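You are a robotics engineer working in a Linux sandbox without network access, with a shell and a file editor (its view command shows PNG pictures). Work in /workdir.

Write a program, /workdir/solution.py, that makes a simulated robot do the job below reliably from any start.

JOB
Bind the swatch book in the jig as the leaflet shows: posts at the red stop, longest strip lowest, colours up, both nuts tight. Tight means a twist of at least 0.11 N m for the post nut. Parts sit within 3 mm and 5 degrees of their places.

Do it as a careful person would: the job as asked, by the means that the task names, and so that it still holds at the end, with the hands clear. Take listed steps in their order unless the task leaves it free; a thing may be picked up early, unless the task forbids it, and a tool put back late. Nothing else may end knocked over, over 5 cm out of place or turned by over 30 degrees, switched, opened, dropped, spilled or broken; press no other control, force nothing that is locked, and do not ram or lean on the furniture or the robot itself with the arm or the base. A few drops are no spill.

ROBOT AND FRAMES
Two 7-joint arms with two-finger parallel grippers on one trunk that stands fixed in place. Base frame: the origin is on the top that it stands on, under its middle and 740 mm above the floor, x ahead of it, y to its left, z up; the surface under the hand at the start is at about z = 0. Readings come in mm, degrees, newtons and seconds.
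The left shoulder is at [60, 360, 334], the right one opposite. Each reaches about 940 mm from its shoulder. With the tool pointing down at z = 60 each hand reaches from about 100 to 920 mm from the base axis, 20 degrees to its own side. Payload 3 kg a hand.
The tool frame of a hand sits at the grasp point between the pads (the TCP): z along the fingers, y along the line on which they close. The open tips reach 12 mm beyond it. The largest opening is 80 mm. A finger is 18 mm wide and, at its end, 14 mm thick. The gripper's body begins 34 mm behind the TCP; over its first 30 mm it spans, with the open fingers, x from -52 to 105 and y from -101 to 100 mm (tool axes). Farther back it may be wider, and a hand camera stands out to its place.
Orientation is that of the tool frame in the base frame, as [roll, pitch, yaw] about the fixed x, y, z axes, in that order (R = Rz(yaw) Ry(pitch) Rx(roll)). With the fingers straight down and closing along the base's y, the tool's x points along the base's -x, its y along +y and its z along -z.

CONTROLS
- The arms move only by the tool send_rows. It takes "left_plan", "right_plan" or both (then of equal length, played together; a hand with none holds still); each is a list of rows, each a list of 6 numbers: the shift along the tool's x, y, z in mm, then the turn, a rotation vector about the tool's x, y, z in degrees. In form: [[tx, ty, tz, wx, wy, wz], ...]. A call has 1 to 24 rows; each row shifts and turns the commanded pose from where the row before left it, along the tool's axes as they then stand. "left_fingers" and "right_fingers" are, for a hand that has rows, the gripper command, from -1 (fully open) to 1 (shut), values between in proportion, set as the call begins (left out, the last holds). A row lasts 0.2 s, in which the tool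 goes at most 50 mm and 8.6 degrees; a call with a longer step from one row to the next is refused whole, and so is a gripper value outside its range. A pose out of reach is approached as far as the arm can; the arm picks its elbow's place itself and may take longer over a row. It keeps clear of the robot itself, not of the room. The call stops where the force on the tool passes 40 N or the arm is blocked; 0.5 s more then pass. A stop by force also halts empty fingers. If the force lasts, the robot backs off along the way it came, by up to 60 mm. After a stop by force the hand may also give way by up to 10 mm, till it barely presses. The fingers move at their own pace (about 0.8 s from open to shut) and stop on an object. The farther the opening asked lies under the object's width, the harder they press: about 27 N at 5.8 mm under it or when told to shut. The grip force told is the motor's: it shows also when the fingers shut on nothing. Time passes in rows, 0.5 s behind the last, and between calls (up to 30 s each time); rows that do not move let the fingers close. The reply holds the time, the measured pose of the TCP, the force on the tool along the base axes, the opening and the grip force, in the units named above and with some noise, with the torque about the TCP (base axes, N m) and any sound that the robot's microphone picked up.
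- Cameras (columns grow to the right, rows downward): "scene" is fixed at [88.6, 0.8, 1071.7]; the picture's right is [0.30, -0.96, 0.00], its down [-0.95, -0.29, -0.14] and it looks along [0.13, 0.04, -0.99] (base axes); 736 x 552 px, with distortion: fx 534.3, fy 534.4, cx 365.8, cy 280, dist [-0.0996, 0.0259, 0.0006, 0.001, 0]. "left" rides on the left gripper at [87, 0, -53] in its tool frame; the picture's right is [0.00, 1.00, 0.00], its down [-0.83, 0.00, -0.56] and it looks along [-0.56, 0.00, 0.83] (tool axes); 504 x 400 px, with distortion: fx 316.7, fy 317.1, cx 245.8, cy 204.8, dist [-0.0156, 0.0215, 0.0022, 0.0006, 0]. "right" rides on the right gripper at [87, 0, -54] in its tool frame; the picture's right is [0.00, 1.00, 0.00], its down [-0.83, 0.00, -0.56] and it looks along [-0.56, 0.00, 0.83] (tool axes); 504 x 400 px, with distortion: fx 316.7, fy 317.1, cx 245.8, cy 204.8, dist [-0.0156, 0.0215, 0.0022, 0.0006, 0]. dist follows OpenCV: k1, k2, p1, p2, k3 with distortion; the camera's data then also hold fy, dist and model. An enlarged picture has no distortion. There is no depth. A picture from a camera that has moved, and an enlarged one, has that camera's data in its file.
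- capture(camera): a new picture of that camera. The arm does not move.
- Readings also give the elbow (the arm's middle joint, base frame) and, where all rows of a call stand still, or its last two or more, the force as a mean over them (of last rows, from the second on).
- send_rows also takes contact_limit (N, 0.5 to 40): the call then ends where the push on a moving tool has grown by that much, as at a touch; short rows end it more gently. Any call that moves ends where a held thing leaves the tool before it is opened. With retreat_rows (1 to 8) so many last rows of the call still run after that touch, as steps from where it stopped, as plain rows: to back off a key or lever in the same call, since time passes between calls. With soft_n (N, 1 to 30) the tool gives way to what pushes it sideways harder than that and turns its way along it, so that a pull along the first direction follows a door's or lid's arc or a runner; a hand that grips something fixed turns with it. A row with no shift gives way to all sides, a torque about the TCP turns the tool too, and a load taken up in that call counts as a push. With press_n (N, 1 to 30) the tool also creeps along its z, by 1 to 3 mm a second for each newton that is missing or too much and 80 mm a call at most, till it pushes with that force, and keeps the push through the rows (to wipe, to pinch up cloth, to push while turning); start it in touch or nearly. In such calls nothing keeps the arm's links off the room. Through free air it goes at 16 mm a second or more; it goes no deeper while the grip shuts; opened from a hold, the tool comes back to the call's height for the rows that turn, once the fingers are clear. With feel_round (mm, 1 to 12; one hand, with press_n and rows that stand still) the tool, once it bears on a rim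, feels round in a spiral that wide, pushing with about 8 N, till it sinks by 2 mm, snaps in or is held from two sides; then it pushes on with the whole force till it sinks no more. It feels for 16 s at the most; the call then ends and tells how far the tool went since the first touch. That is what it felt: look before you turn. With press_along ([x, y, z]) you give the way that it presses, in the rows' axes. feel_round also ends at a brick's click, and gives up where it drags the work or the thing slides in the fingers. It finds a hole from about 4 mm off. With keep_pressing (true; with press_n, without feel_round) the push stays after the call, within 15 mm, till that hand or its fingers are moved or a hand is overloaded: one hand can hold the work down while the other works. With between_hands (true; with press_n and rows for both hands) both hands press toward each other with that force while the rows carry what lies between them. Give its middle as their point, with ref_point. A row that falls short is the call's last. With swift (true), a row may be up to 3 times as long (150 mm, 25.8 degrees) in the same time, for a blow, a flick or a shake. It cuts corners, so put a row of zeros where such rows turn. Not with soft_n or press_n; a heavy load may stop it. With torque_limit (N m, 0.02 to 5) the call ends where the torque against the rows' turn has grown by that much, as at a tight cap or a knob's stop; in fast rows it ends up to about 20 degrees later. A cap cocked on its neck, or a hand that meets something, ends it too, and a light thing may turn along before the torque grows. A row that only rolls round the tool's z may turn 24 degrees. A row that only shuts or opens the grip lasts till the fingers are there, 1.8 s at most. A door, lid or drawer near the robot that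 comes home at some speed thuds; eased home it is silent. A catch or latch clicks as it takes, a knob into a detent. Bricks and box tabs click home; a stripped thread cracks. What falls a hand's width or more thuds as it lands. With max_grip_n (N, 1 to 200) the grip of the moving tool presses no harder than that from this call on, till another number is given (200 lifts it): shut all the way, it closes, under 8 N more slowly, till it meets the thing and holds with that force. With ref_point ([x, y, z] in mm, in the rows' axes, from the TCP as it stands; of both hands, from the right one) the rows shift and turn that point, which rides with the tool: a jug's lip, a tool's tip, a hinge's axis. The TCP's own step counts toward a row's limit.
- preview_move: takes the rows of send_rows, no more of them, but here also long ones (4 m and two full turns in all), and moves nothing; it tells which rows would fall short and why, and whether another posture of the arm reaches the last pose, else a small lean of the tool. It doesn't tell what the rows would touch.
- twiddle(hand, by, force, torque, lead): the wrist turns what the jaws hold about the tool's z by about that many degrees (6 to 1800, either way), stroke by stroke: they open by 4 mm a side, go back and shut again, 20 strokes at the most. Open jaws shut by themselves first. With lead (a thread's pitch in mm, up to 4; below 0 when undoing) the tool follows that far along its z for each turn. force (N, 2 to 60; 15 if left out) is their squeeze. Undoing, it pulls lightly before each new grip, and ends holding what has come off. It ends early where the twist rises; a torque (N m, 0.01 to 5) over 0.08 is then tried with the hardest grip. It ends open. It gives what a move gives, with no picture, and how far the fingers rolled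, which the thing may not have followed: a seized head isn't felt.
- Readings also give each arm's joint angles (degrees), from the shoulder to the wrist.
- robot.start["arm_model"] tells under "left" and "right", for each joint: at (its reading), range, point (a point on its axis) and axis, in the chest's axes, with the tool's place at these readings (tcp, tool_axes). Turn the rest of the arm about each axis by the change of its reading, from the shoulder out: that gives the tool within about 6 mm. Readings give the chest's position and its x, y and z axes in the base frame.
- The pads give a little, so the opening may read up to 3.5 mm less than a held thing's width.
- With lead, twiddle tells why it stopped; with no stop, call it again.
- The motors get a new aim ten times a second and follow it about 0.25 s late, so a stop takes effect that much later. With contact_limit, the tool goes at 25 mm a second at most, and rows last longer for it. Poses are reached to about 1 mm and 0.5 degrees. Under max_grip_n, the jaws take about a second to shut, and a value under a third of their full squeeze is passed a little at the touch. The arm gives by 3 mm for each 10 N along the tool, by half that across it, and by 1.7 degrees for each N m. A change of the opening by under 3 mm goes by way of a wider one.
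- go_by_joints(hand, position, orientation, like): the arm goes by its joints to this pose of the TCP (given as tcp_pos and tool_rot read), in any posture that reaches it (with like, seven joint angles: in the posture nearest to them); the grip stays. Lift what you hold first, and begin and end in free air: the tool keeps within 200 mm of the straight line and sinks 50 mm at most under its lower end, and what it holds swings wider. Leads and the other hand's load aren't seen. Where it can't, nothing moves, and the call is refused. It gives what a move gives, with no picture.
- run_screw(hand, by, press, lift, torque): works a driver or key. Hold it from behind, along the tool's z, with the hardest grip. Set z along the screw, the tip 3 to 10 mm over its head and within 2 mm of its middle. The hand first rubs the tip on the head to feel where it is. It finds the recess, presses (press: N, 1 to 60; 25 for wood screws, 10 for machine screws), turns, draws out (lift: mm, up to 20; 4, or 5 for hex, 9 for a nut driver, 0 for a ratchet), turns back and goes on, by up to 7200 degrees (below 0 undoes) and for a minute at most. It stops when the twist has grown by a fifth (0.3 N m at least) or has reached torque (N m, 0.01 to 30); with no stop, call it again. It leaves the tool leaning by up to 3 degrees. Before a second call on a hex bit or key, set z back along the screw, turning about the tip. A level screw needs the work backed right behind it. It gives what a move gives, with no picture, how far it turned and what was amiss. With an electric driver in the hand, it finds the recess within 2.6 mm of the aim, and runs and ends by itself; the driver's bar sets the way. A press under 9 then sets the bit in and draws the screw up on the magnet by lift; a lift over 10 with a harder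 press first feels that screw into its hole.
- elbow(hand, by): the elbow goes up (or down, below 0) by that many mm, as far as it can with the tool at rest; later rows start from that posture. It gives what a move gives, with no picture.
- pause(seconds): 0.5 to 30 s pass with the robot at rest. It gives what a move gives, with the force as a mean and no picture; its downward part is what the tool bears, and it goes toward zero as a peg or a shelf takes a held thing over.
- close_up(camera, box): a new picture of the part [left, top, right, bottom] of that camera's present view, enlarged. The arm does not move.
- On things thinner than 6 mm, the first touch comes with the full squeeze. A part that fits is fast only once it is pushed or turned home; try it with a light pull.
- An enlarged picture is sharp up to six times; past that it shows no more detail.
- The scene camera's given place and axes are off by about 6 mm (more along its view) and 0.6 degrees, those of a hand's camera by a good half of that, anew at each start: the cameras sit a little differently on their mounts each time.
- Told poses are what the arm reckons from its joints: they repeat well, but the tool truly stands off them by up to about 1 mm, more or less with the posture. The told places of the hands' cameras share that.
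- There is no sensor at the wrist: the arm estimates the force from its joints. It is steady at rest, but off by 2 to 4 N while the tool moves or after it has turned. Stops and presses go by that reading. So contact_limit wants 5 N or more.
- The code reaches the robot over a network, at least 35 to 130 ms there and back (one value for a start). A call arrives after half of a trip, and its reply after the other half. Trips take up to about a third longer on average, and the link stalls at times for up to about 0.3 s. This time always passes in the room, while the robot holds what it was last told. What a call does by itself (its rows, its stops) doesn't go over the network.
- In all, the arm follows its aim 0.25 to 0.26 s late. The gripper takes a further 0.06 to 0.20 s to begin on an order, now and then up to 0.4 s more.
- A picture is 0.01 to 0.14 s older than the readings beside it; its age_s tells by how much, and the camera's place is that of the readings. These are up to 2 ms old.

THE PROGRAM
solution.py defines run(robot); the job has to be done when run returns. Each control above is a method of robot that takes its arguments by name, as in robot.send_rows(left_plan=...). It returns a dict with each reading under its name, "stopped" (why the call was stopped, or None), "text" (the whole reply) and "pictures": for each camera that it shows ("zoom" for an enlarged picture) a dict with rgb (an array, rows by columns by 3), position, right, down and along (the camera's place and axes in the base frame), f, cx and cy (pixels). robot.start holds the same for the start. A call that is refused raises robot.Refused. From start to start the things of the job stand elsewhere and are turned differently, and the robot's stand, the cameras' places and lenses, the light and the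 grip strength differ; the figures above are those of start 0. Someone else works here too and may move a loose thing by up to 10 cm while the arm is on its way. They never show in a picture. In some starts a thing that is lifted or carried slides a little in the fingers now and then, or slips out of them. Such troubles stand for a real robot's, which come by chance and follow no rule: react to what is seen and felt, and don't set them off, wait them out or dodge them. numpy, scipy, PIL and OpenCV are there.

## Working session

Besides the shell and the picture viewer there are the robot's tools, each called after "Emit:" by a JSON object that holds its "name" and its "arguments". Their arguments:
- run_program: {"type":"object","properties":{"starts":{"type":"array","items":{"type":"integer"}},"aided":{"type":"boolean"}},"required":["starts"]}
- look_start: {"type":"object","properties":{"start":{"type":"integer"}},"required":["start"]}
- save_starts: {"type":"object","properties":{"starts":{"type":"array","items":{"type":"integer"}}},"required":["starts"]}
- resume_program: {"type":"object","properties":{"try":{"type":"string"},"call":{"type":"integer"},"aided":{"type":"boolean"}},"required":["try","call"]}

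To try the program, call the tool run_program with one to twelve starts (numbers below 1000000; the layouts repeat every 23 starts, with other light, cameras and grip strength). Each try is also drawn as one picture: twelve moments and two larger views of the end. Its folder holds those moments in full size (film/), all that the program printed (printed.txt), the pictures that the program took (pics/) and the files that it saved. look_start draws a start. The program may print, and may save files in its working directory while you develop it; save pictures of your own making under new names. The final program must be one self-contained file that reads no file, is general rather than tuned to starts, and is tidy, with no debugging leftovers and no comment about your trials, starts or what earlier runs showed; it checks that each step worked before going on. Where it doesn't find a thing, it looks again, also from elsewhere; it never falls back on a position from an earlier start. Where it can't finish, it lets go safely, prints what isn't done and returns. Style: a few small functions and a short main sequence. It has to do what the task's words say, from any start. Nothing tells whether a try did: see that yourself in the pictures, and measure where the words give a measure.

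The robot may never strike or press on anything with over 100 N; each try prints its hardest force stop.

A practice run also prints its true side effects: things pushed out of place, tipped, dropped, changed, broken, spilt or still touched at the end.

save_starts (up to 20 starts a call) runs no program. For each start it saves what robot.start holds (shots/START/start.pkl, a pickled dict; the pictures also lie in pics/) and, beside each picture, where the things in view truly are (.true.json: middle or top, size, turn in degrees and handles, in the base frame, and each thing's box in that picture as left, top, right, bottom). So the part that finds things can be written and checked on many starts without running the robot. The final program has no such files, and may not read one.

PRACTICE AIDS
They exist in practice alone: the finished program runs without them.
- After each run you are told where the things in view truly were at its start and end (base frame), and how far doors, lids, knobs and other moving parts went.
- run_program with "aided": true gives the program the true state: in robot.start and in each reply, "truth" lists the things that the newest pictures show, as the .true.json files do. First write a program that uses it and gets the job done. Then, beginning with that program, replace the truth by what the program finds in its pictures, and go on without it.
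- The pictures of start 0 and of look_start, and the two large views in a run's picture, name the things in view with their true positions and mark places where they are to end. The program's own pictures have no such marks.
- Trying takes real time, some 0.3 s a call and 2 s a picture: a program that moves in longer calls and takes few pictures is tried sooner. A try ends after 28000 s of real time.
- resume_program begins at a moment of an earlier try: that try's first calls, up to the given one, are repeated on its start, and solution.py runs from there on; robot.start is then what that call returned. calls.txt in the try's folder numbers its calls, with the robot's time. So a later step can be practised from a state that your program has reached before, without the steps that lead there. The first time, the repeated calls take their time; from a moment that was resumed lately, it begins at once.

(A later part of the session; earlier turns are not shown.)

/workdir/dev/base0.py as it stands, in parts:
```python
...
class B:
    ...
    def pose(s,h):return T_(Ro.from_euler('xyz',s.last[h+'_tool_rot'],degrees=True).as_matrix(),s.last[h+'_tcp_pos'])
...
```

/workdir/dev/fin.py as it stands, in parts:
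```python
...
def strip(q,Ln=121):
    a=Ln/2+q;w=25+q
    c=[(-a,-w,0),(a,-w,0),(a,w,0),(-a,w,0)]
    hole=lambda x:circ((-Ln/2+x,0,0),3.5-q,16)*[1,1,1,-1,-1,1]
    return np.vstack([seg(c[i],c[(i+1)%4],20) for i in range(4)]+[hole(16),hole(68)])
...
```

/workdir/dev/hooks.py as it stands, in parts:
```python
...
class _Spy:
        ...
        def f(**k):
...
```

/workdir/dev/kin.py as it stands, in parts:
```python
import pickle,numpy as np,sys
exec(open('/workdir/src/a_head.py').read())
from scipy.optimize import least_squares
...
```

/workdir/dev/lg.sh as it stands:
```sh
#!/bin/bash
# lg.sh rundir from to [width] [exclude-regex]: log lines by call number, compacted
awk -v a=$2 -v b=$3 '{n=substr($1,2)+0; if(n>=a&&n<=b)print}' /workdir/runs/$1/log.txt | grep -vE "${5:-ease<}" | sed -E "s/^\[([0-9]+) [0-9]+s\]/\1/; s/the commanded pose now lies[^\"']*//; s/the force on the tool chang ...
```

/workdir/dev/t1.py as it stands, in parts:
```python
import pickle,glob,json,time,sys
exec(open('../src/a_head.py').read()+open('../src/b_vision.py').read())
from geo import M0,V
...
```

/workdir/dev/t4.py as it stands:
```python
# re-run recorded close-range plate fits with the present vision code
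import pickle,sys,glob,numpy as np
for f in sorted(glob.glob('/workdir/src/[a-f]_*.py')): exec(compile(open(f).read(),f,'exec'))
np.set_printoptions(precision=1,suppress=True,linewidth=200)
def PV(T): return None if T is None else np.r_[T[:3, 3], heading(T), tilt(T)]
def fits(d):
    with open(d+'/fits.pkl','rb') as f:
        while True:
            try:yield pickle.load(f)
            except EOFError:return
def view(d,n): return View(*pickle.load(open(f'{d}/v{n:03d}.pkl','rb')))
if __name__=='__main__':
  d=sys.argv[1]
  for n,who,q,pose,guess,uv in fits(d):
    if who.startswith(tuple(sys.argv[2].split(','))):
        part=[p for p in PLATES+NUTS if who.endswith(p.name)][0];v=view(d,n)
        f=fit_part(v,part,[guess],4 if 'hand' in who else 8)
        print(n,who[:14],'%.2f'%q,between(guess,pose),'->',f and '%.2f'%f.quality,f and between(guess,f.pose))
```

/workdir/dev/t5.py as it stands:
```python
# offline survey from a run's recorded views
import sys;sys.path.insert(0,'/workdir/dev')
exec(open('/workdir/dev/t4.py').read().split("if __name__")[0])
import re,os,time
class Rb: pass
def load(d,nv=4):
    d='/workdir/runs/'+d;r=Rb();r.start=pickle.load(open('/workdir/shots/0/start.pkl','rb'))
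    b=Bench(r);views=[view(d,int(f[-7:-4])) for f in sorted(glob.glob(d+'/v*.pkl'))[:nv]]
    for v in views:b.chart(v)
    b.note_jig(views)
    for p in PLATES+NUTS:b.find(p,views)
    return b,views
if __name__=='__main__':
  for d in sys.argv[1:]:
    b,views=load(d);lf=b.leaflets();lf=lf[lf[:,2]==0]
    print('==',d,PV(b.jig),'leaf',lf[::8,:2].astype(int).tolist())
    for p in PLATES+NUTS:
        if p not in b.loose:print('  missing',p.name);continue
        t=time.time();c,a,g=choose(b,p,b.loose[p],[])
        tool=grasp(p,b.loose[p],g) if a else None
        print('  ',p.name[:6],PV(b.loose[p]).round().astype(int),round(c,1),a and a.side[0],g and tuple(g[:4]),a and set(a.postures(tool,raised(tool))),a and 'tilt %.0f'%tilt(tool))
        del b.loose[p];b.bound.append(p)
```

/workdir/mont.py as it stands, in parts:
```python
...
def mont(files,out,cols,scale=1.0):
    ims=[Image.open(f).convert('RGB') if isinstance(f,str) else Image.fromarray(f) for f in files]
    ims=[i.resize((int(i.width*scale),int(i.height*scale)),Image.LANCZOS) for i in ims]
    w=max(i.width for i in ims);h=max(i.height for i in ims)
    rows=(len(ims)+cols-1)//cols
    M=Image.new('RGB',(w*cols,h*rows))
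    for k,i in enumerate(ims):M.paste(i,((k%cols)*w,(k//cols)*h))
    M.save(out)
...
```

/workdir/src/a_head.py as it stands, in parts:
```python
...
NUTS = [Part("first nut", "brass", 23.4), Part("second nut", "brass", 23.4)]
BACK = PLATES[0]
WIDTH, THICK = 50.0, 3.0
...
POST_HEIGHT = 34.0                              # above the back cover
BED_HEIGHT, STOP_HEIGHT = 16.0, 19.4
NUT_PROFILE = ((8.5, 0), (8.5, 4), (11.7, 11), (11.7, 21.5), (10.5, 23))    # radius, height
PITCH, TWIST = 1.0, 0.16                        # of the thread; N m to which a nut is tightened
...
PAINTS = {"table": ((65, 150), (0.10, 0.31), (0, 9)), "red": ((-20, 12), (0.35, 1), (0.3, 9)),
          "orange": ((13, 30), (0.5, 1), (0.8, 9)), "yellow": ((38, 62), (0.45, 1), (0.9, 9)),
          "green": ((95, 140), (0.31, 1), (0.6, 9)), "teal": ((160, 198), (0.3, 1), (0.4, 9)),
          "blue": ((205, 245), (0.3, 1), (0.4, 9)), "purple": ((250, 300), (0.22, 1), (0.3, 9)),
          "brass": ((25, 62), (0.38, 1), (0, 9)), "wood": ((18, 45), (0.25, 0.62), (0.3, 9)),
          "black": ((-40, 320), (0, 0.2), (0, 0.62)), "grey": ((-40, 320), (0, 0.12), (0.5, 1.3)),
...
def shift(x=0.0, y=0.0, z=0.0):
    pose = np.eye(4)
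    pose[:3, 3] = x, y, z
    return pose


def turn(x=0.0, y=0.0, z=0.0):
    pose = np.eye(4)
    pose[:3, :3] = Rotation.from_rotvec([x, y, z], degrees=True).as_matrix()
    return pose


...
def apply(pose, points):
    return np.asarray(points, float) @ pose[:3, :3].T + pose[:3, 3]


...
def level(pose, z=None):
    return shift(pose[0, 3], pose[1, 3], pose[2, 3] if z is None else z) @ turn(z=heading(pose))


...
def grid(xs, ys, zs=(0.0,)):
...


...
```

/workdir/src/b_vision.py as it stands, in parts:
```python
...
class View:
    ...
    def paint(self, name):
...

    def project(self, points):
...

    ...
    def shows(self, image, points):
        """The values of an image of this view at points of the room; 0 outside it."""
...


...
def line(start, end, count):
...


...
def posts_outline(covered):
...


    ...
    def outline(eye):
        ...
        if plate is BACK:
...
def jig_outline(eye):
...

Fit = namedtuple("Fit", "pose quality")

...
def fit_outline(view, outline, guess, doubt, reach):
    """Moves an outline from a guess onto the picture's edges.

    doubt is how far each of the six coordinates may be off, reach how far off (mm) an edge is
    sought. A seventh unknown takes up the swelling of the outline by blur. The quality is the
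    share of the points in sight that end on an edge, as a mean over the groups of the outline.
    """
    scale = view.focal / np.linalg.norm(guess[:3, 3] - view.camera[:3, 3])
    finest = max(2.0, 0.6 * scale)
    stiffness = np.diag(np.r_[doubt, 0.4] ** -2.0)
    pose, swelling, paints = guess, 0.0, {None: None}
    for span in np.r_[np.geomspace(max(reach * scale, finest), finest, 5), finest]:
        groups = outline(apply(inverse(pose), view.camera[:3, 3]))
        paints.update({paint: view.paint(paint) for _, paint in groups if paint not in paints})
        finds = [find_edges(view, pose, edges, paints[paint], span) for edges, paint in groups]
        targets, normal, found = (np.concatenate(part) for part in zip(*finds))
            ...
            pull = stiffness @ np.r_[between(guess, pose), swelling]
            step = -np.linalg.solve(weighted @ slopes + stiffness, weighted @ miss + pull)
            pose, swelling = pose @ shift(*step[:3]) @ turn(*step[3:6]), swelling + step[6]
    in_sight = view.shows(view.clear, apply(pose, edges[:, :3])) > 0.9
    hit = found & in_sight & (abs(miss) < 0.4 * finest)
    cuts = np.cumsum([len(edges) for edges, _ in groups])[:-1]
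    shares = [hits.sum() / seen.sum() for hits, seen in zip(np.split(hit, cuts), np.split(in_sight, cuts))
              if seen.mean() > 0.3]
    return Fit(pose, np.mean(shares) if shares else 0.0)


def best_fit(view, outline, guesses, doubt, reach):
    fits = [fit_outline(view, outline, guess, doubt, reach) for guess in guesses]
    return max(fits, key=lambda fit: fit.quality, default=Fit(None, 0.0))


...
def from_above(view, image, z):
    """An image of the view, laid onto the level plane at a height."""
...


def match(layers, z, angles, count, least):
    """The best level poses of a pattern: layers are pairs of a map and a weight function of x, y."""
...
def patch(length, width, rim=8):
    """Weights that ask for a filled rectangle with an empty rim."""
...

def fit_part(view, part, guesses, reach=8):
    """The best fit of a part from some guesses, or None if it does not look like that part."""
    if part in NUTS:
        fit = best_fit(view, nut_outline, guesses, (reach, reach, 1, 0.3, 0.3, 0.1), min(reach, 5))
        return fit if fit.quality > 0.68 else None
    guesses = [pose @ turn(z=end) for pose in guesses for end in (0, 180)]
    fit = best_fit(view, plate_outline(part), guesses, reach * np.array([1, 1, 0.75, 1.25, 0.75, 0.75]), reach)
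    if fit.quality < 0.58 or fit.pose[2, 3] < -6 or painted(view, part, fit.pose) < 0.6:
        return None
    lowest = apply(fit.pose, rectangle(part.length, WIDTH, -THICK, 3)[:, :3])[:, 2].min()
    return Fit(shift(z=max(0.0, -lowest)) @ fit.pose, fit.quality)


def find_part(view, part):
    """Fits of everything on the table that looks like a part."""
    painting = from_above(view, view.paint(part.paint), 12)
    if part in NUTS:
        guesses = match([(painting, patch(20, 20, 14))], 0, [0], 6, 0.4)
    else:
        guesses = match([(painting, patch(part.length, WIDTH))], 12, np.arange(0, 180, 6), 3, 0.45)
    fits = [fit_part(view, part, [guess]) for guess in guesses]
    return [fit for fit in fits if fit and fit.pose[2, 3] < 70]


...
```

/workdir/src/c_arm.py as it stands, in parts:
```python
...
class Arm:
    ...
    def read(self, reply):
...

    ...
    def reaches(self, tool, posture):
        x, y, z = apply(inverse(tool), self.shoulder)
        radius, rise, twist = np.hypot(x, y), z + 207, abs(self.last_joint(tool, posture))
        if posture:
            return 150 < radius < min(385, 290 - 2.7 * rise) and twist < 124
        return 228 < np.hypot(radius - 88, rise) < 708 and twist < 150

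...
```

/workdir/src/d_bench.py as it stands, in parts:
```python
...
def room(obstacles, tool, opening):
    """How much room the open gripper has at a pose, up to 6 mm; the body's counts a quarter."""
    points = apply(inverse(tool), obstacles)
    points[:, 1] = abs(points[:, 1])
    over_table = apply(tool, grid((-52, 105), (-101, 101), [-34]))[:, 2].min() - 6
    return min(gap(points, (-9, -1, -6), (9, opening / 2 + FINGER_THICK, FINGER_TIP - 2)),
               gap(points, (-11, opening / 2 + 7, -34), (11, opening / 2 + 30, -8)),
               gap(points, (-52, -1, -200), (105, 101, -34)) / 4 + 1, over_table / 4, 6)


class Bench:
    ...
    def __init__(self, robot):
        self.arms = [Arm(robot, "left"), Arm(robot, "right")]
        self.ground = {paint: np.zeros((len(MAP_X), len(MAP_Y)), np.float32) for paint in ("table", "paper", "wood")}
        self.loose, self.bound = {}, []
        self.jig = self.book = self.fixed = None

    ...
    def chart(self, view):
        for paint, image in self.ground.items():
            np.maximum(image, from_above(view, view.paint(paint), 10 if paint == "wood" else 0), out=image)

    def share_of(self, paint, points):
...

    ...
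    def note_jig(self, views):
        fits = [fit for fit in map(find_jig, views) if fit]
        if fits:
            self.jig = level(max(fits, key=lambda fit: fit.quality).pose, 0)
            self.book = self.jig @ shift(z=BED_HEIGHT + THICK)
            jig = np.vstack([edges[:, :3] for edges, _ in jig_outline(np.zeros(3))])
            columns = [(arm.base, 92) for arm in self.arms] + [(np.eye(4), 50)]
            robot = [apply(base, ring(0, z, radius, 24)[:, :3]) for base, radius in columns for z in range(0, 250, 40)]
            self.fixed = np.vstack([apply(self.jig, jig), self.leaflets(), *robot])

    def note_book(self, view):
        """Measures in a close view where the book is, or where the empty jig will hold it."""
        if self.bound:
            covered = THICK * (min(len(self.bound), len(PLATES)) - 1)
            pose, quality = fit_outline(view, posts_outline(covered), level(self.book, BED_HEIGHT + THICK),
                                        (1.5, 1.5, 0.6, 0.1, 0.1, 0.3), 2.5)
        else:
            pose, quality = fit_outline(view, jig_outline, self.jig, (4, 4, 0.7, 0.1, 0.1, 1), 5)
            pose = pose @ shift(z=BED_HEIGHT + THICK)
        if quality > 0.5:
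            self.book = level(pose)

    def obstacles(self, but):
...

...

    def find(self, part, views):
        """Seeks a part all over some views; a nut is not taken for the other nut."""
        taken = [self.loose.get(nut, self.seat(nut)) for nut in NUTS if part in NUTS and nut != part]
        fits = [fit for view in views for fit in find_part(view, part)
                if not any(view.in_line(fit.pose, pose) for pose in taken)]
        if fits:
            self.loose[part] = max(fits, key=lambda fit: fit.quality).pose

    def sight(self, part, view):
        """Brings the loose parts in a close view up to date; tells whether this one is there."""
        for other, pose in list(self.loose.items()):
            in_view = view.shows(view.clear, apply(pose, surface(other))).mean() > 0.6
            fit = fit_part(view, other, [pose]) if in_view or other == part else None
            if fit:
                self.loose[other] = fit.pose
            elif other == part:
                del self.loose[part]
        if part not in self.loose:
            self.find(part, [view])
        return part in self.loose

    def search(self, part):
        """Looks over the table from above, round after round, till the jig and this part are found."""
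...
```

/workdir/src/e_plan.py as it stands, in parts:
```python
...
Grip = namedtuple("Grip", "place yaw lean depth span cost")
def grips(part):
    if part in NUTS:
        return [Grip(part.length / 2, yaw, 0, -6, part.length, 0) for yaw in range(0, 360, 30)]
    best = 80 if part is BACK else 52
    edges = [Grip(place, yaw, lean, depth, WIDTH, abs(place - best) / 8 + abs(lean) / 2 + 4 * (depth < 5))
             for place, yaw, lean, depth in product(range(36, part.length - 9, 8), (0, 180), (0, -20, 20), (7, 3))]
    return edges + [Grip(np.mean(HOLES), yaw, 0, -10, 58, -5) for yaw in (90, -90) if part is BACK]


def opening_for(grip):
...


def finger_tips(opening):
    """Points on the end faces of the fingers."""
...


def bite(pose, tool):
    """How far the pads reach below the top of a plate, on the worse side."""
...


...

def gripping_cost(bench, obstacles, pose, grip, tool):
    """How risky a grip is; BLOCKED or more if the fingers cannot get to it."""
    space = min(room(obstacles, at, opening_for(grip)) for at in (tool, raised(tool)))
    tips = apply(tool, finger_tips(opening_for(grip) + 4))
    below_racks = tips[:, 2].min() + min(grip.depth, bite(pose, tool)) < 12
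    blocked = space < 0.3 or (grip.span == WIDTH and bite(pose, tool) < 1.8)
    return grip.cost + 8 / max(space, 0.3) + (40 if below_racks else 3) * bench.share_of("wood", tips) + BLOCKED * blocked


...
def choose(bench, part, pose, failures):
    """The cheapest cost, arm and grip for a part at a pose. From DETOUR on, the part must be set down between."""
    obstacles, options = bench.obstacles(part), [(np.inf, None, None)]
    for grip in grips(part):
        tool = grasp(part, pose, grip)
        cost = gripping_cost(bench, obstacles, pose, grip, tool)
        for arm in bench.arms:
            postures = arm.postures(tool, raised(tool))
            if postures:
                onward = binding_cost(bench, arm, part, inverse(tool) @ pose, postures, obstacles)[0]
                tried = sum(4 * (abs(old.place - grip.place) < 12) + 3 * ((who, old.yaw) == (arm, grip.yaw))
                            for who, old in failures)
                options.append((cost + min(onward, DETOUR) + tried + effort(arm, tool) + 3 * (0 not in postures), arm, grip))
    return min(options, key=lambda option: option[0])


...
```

```bash
cd /workdir && ls runs/015_start4/v*.pkl | wc -l;  ls runs/015_start4/pics | tail -30 | tr '\n' ' '; du -sh runs; df -h /workdir | tail -1; dev/lg.sh 015_start4 74 79 200 xxx; dev/lg.sh 015_start4 373 377 220; grep -h "fingers<pick" runs/015_start{0,3,4}/log.txt | sed -E 's/.*bind. [lr] //; s/q \[.*//' | awk '{print}' | sed -E 's/.*<fetch[<a-z]* //; s/, / /g; s/\[-?1[78][0-9.]* [^]]*\]//' | tr '\n' ';'
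```

```text
99
605_zoom.json 605_zoom.png 607_zoom.json 607_zoom.png 611_zoom.json 611_zoom.png 613_zoom.json 613_zoom.png 620_zoom.json 620_zoom.png 625_zoom.json 625_zoom.png 627_zoom.json 627_zoom.png 631_zoom.json 631_zoom.png 633_zoom.json 633_zoom.png 656_zoom.json 656_zoom.png 661_zoom.json 661_zoom.png 664_zoom.json 664_zoom.png 668_zoom.json 668_zoom.png 670_zoom.json 670_zoom.png 676_zoom.json 676_zoom.png 816M	runs
/dev/vda        252G  2.2G   79G   3% /
74 ease<pick r [407.5 -104.6 26.5] [179.8 0.0 2.2] w 56.0 q [73 26 -28 145 46 17 -180] 
75 ease<pick r [407.3 -104.9 24.6] [179.8 0.0 2.2] w 56.0 q [73 27 -28 144 46 17 -180] 
76 ease<pick r [407.5 -104.9 22.7] [-179.9 0.4 1.7] w 56.0 q [72 27 -27 144 47 17 -180] 
77 pick<fetch r [407.5 -104.6 12.0] [179.9 0.0 1.7] w 56.0 q [70 29 -25 143 49 15 -182] {cl8} 
78 fingers<pick r [407.5 -104.6 12.1] [179.9 0.0 2.1] w 48.8 q [70 29 -25 144 49 15 -182] [ 'stopped in row 1 (right hand): the force on the tool passed its limit at 40 N (the readings are from after 
79 pick<fetch r [407.2 -104.3 41.5] [179.8 0.1 2.1] w 48.8 q [75 24 -31 146 42 18 -176] [] 
373 REFUSED gj noway
374 glide<travel r [230.5 286.0 90.1] [180.0 -0.2 -50.7] w 22.8 q [26 65 63 95 -64 64 -21] ['SHORT: row 2 (row 2: the arm would meet the other arm; short by 14.0 mm and 7.0 degrees)' ] 
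375 set_down r [230.3 286.6 55.0] [-179.9 -0.2 -50.7] w 22.8 q [28 67 60 94 -66 61 -21] {cl8} [ "stopped in row 9 (right hand): LIMIT; "] STOP
376 fingers<let_go r [230.2 286.6 55.1] [-179.9 -0.2 -50.7] w 31.6 q [28 67 60 94 -66 61 -21] [] 
377 let_go<set_down r [230.4 286.2 90.2] [-179.8 -0.2 -50.7] w 32.0 q [26 64 62 95 -63 63 -21] [] 
377 >> set_down right0 first nut -> None
377 >> choose first nut -> (3.3 right0 (11.7 120 0 -6 23.4 0))
[21 58s]    fingers<pick r  [-177.7 5.9 -159.3] F [-0.4 0.3 0.0] w 57.0 ;[114 195s]    fingers<pick r [312.1 -376.9 23.4]  F [1.1 0.5 -0.9] w 48.9 ;[157 250s]    fingers<pick r [218.6 385.5 15.4]  F [-0.8 -0.3 0.7] w 49.1 ;    fingers<pick r [249.9 223.8 24.7] [-179.8 -0.3 0.0] F [-0.1 0.1 0.1] w 48.9 ;[209 311s]    fingers<pick r [256.2 301.1 24.4]  F [0.9 -0.7 -0.4] w 48.9 ;[239 358s]    fingers<pick l [260.9 -225.5 24.4]  F [-0.6 0.1 1.2] w 48.9 ;[263 388s]    fingers<pick l [266.7 -299.4 19.4]  F [0.4 0.6 0.1] w 49.1 ;[292 432s]    fingers<pick r [273.5 153.3 19.2]  F [0.0 0.2 0.5] w 49.1 ;[319 470s]    fingers<pick l  [179.9 0.1 151.3] F [-0.1 0.7 2.1] w 48.9 ;[343 498s]    fingers<pick l [482.2 -248.6 17.1]  F [1.9 -0.5 -0.8] w 23.2 ;[372 693s]    fingers<pick l [371.4 -265.2 18.3]  F [0.9 2.0 -1.6] w 23.0 ;[21 58s]    fingers<pick l [427.3 552.7 25.1]  F [0.2 0.9 -0.8] w 57.0 ;[57 119s]    fingers<pick l [334.1 -13.3 14.1]  F [0.1 0.3 -0.4] w 48.0 ;[76 154s]    fingers<pick r [410.8 82.9 12.1]  F [-2.2 -1.4 2.1] w 48.6 ;[102 190s]    fingers<pick l [203.9 801.3 14.2]  F [1.1 0.8 4.7] w 46.7 ;[126 227s]    fingers<pick l [142.6 705.3 12.6]  F [-2.0 0.2 3.8] w 48.6 ;[162 271s]    fingers<pick l [235.3 623.7 19.5]  F [0.1 0.0 1.6] w 49.0 ;    fingers<pick l [248.5 623.3 24.5] [-179.8 -0.5 179.5] F [-1.7 0.9 1.2] w 48.6 ;[200 318s]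    fingers<pick l [254.3 710.8 24.7]  F [0.6 0.2 0.9] w 48.6 ;[22 60s]    fingers<pick l [369.4 470.8 13.7]  F [0.8 1.7 -0.8] w 49.2 ;[56 117s]    fingers<pick l [223.0 -104.1 14.4]  F [0.0 -0.1 0.9] w 46.8 ;[78 157s]    fingers<pick r [407.5 -104.6 12.1]  F [-1.6 1.3 -0.5] w 48.8 ;[112 204s]    fingers<pick l [312.4 705.7 23.1]  F [-1.4 -1.0 -0.3] w 48.8 ;[142 245s]    fingers<pick l [235.5 525.0 19.2]  F [0.0 0.4 1.7] w 49.2 ;[167 282s]    fingers<pick l [256.7 600.4 24.5]  F [0.4 -0.6 -0.9] w 48.8 ;[199 338s]    fingers<pick r [260.2 75.4 24.2]  F [-0.8 0.1 -0.4] w 48.8 ;[226 372s]    fingers<pick r [266.3 0.8 20.4]  F [0.4 -0.5 0.1] w 49.2 ;[268 431s]    fingers<pick l [272.6 450.9 19.2]  F [-2.3 0.1 2.0] w 49.2 ;[300 482s]    fingers<pick r [281.7 151.0 20.2]  F [-0.1 -0.2 -0.2] w 49.2 ;[327 512s]    fingers<pick r [384.1 125.2 18.3]  F [-0.4 -0.8 -0.2] w 22.8 ;
```

```bash
cd /workdir && ls runs/015_start4/v*.pkl | tail -3; ls runs/015_start4/pics/*.png | xargs -n1 basename | awk '{n=substr($1,1,3)+0; if(n>300&&n<520)printf "%d ", n}'; ls runs/015_start4/film
```

```text
runs/015_start4/v616.pkl
runs/015_start4/v618.pkl
runs/015_start4/v624.pkl
306 308 314 318 329 331 340 342 348 352 358 360 368 482 488 490 497 499 503 507 509 516 518 00_0s.png
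01_59s.png
02_81s.png
03_133s.png
04_198s.png
05_250s.png
06_348s.png
07_429s.png
08_587s.png
09_808s.png
10_898s.png
11_1048s.png
```

```bash
cd /workdir && ls runs/015_start4/v*.pkl | xargs -n1 basename | awk '{n=substr($1,2,3)+0; if(n>300&&n<520)printf "%d ", n}'; python - <<'E'
import sys;sys.path.insert(0,'/workdir');from mont import mont
exec(open('/workdir/dev/t4.py').read().split("if __name__")[0])
ims=[]
for d,n,p in(('015_start4',321,(383,125,12)),('015_start4',329,(384,125,42)),('015_start4',459,(231,287,20)),('015_start4',551,(231,287,20)),('015_start0',388,(270,46,50))):
    V=[int(f[-7:-4]) for f in glob.glob(f'runs/{d}/v*.pkl')];n=min(V,key=lambda v:abs(v-n))
    v=view('runs/'+d,n);c=v.project(p);r=int(26*v.focal/np.linalg.norm(v.camera[:3,3]-p))*(2 if '0'==d[-1] else 1)
    ims.append(cv2.resize(cv2.getRectSubPix(np.uint8(np.clip(v.rgb,0,255)),(2*r,2*r),tuple(c)),(300,300),interpolation=cv2.INTER_CUBIC))
mont(ims,'/tmp/a.png',5)
E
```

```text
302 304 310 314 319 321 329 440 445 447 454 456 459 463 465 471 473 495 500 502 508 510 516 
```

View /tmp/a.png

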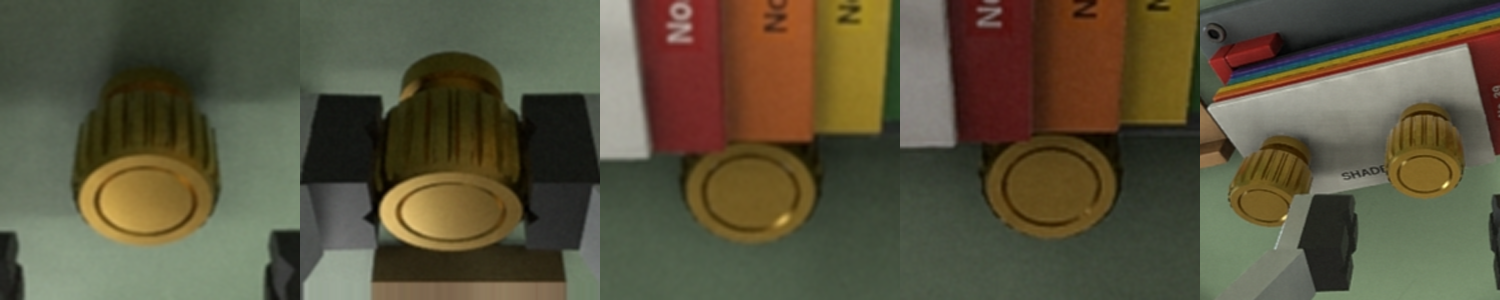

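```bash
cd /workdir && cat > dev/ed.py <<'E'
def edit(p,*pairs):
    p='/workdir/'+p;s=open(p).read()
    for a,b in zip(pairs[::2],pairs[1::2]):
        assert s.count(a)==1,(p,s.count(a),a)
        s=s.replace(a,b)
    open(p,'w').write(s)
def swap(p,name,text,indent=''):
    """replace the def called name by text"""
    import re
    p='/workdir/'+p;s=open(p).read()
    m=re.search(rf'^{indent}def {name}\(.*?(?=\n\n+{indent}\S|\n\n+\S|\n*\Z)',s,re.S|re.M);assert m,name
    open(p,'w').write(s[:m.start()]+text.strip('\n')+s[m.end():])
E
python - <<'E'
exec(open('/workdir/dev/ed.py').read())
edit('src/c_arm.py','''        if posture:
            return 150''','''        if np.hypot(*(tool[:2, 3] - self.shoulder[:2] * (1, -1))) < 265:
            return False
        if posture:
            return 150''')
edit('src/b_vision.py','Fit = namedtuple("Fit", "pose quality")','Fit = namedtuple("Fit", "pose quality support")',
'''    share of the points in sight that end on an edge, as a mean over the groups of the outline.
''','''    share of the points in sight that end on an edge, as a mean over the groups of the outline.
    The support ranks rival fits: it grows with each group that is seen to fit.
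''',
'return Fit(pose, np.mean(shares) if shares else 0.0)','return Fit(pose, np.mean(shares) if shares else 0.0, sum(shares) - 0.35 * len(shares) - 0.1 * abs(swelling))',
'return max(fits, key=lambda fit: fit.quality, default=Fit(None, 0.0))','return max(fits, key=lambda fit: fit.support, default=Fit(None, 0.0, 0.0))',
'''    guesses = [pose @ turn(z=end) for pose in guesses for end in (0, 180)]
''','',
'if fit.quality < 0.58 or','if fit.quality < (0.45 if part is BACK else 0.58) or',
'return Fit(shift(z=max(0.0, -lowest)) @ fit.pose, fit.quality)','return fit._replace(pose=shift(z=max(0.0, -lowest)) @ fit.pose)',
'''def fit_part(''','''def lookalikes(part, pose):
    """The poses in which a part covers much the same place."""
    return [pose] if part in NUTS else [pose, pose @ turn(z=180)]


def fit_part(''')
swap('src/b_vision.py','find_part','''
def find_part(view, part, floor):
    """Fits of everything that looks like a part and lies at about this height."""
    if part in NUTS:
        painting = from_above(view, view.paint(part.paint), floor + 12)
        guesses = match([(painting, patch(20, 20, 14))], floor, [0], 6, 0.4)
    else:
        painting = from_above(view, view.paint(part.paint), floor + 9)
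        guesses = match([(painting, patch(part.length, WIDTH))], floor + 9, np.arange(0, 180, 6), 3, 0.45)
    fits = [fit_part(view, part, lookalikes(part, guess)) for guess in guesses]
    return [fit for fit in fits if fit and fit.pose[2, 3] < 70]
''')
edit('src/d_bench.py','def find(self, part, views):','def find(self, part, views, floors=(0,)):',
'for view in views for fit in find_part(view, part)','for view, floor in product(views, floors) for fit in find_part(view, part, floor)',
'self.loose[part] = max(fits, key=lambda fit: fit.quality).pose','self.loose[part] = max(fits, key=lambda fit: fit.support).pose',
'fit_part(view, other, [pose])','fit_part(view, other, lookalikes(other, pose))',
'self.find(part, [view])','self.find(part, [view], (0, 9, 20, 31, 43))',
'pose, quality = fit_outline(view, posts_outline(covered), level(self.book, BED_HEIGHT + THICK),\n','pose, quality, _ = fit_outline(view, posts_outline(covered), level(self.book, BED_HEIGHT + THICK),\n   ',
'pose, quality = fit_outline(view, jig','pose, quality, _ = fit_outline(view, jig',
'''            jig = np.vstack([edges[:, :3] for edges, _ in jig_outline(np.zeros(3))])
''','''            rails = grid([x for x in range(-410, 411, 5) if abs(x) > 110], (-22, -16, 16, 22), [RAIL_HEIGHT])
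            jig = np.vstack([edges[:, :3] for edges, _ in jig_outline(np.zeros(3))] + [rails])
''','(arm.base, 92)','(arm.base, 98)','(105, 101, -34)) / 4','(110, 101, -34)) / 4',
'for paint in ("table", "paper", "wood")','for paint in ("table", "paper")',
'10 if paint == "wood" else 0','0')
edit('src/a_head.py','BED_HEIGHT, STOP_HEIGHT = 16.0, 19.4','BED_HEIGHT, STOP_HEIGHT = 16.0, 19.4\nRAIL_HEIGHT = 12.0                              # of the racks, which run on from both ends of the jig',
' "wood": ((18, 45), (0.25, 0.62), (0.3, 9)),','')
edit('src/e_plan.py','''    best = 80 if part is BACK else 52
    edges = [Grip(place, yaw, lean, depth, WIDTH, abs(place - best) / 8 + abs(lean) / 2 + 4 * (depth < 5))
             for place, yaw, lean, depth in product(range(36, part.length - 9, 8), (0, 180), (0, -20, 20), (7, 3))]''',
'''    places = [place for place in part.length / 2 + np.arange(-80, 81, 8) if 20 < place < part.length - 9]
    best = part.length / 3 + 14
    edges = [Grip(place, yaw, lean, depth, WIDTH, abs(place - best) / 10 + abs(lean) / 2 + 4 * (depth < 5))
             for place, yaw, lean, depth in product(places, (0, 180), (0, -20, 20), (7, 3))]''',
'''def gripping_cost(bench, obstacles''','def gripping_cost(obstacles',
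'''    tips = apply(tool, finger_tips(opening_for(grip) + 4))
    below_racks = tips[:, 2].min() + min(grip.depth, bite(pose, tool)) < 12
''','',' + (40 if below_racks else 3) * bench.share_of("wood", tips)','','gripping_cost(bench, obstacles, pose','gripping_cost(obstacles, pose',
'''    obstacles, options = bench.obstacles(part), [(np.inf, None, None)]
''','''    obstacles, options = bench.obstacles(part), [(np.inf, None, None)]
''')
E
python - <<'E'
import sys;sys.argv=['x'];exec(open('/workdir/dev/t5.py').read().split("if __name__==")[0])
PAINTS['wood']=((18, 45), (0.25, 0.62), (0.3, 9))
for d in ('015_start0','015_start3'):
    b,views=load(d);v=views
    d='/workdir/runs/'+d
    ims=[]
    for w in views[:4]:
        ims.append(w.shows(w.rgb,apply(b.jig,grid(np.arange(-460,461,1.),np.arange(-50,51,1.),[12])).reshape(921,101,3)).transpose(1,0,2))
    n=np.argmin([[np.linalg.norm(apply(b.jig,(x,0,0))[:2]-w.camera[:2,3]) for x in range(-460,461)] for w in views],0)
    im=np.stack([ims[k][:,i] for i,k in enumerate(n)],1)
    for x in range(-400,401,100):cv2.line(im,(x+460,0),(x+460,10),(255,0,0))
    cv2.imwrite('/tmp/r%s.png'%d[-1],cv2.resize(im[...,::-1],None,fx=1.5,fy=1.5))
cv2.imwrite('/tmp/a.png',np.vstack([cv2.imread('/tmp/r0.png'),cv2.imread('/tmp/r3.png')]))
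E
```

```text
[ WARN:0@16.380] global loadsave.cpp:1063 imwrite_ Unsupported depth image for selected encoder is fallbacked to CV_8U.
```

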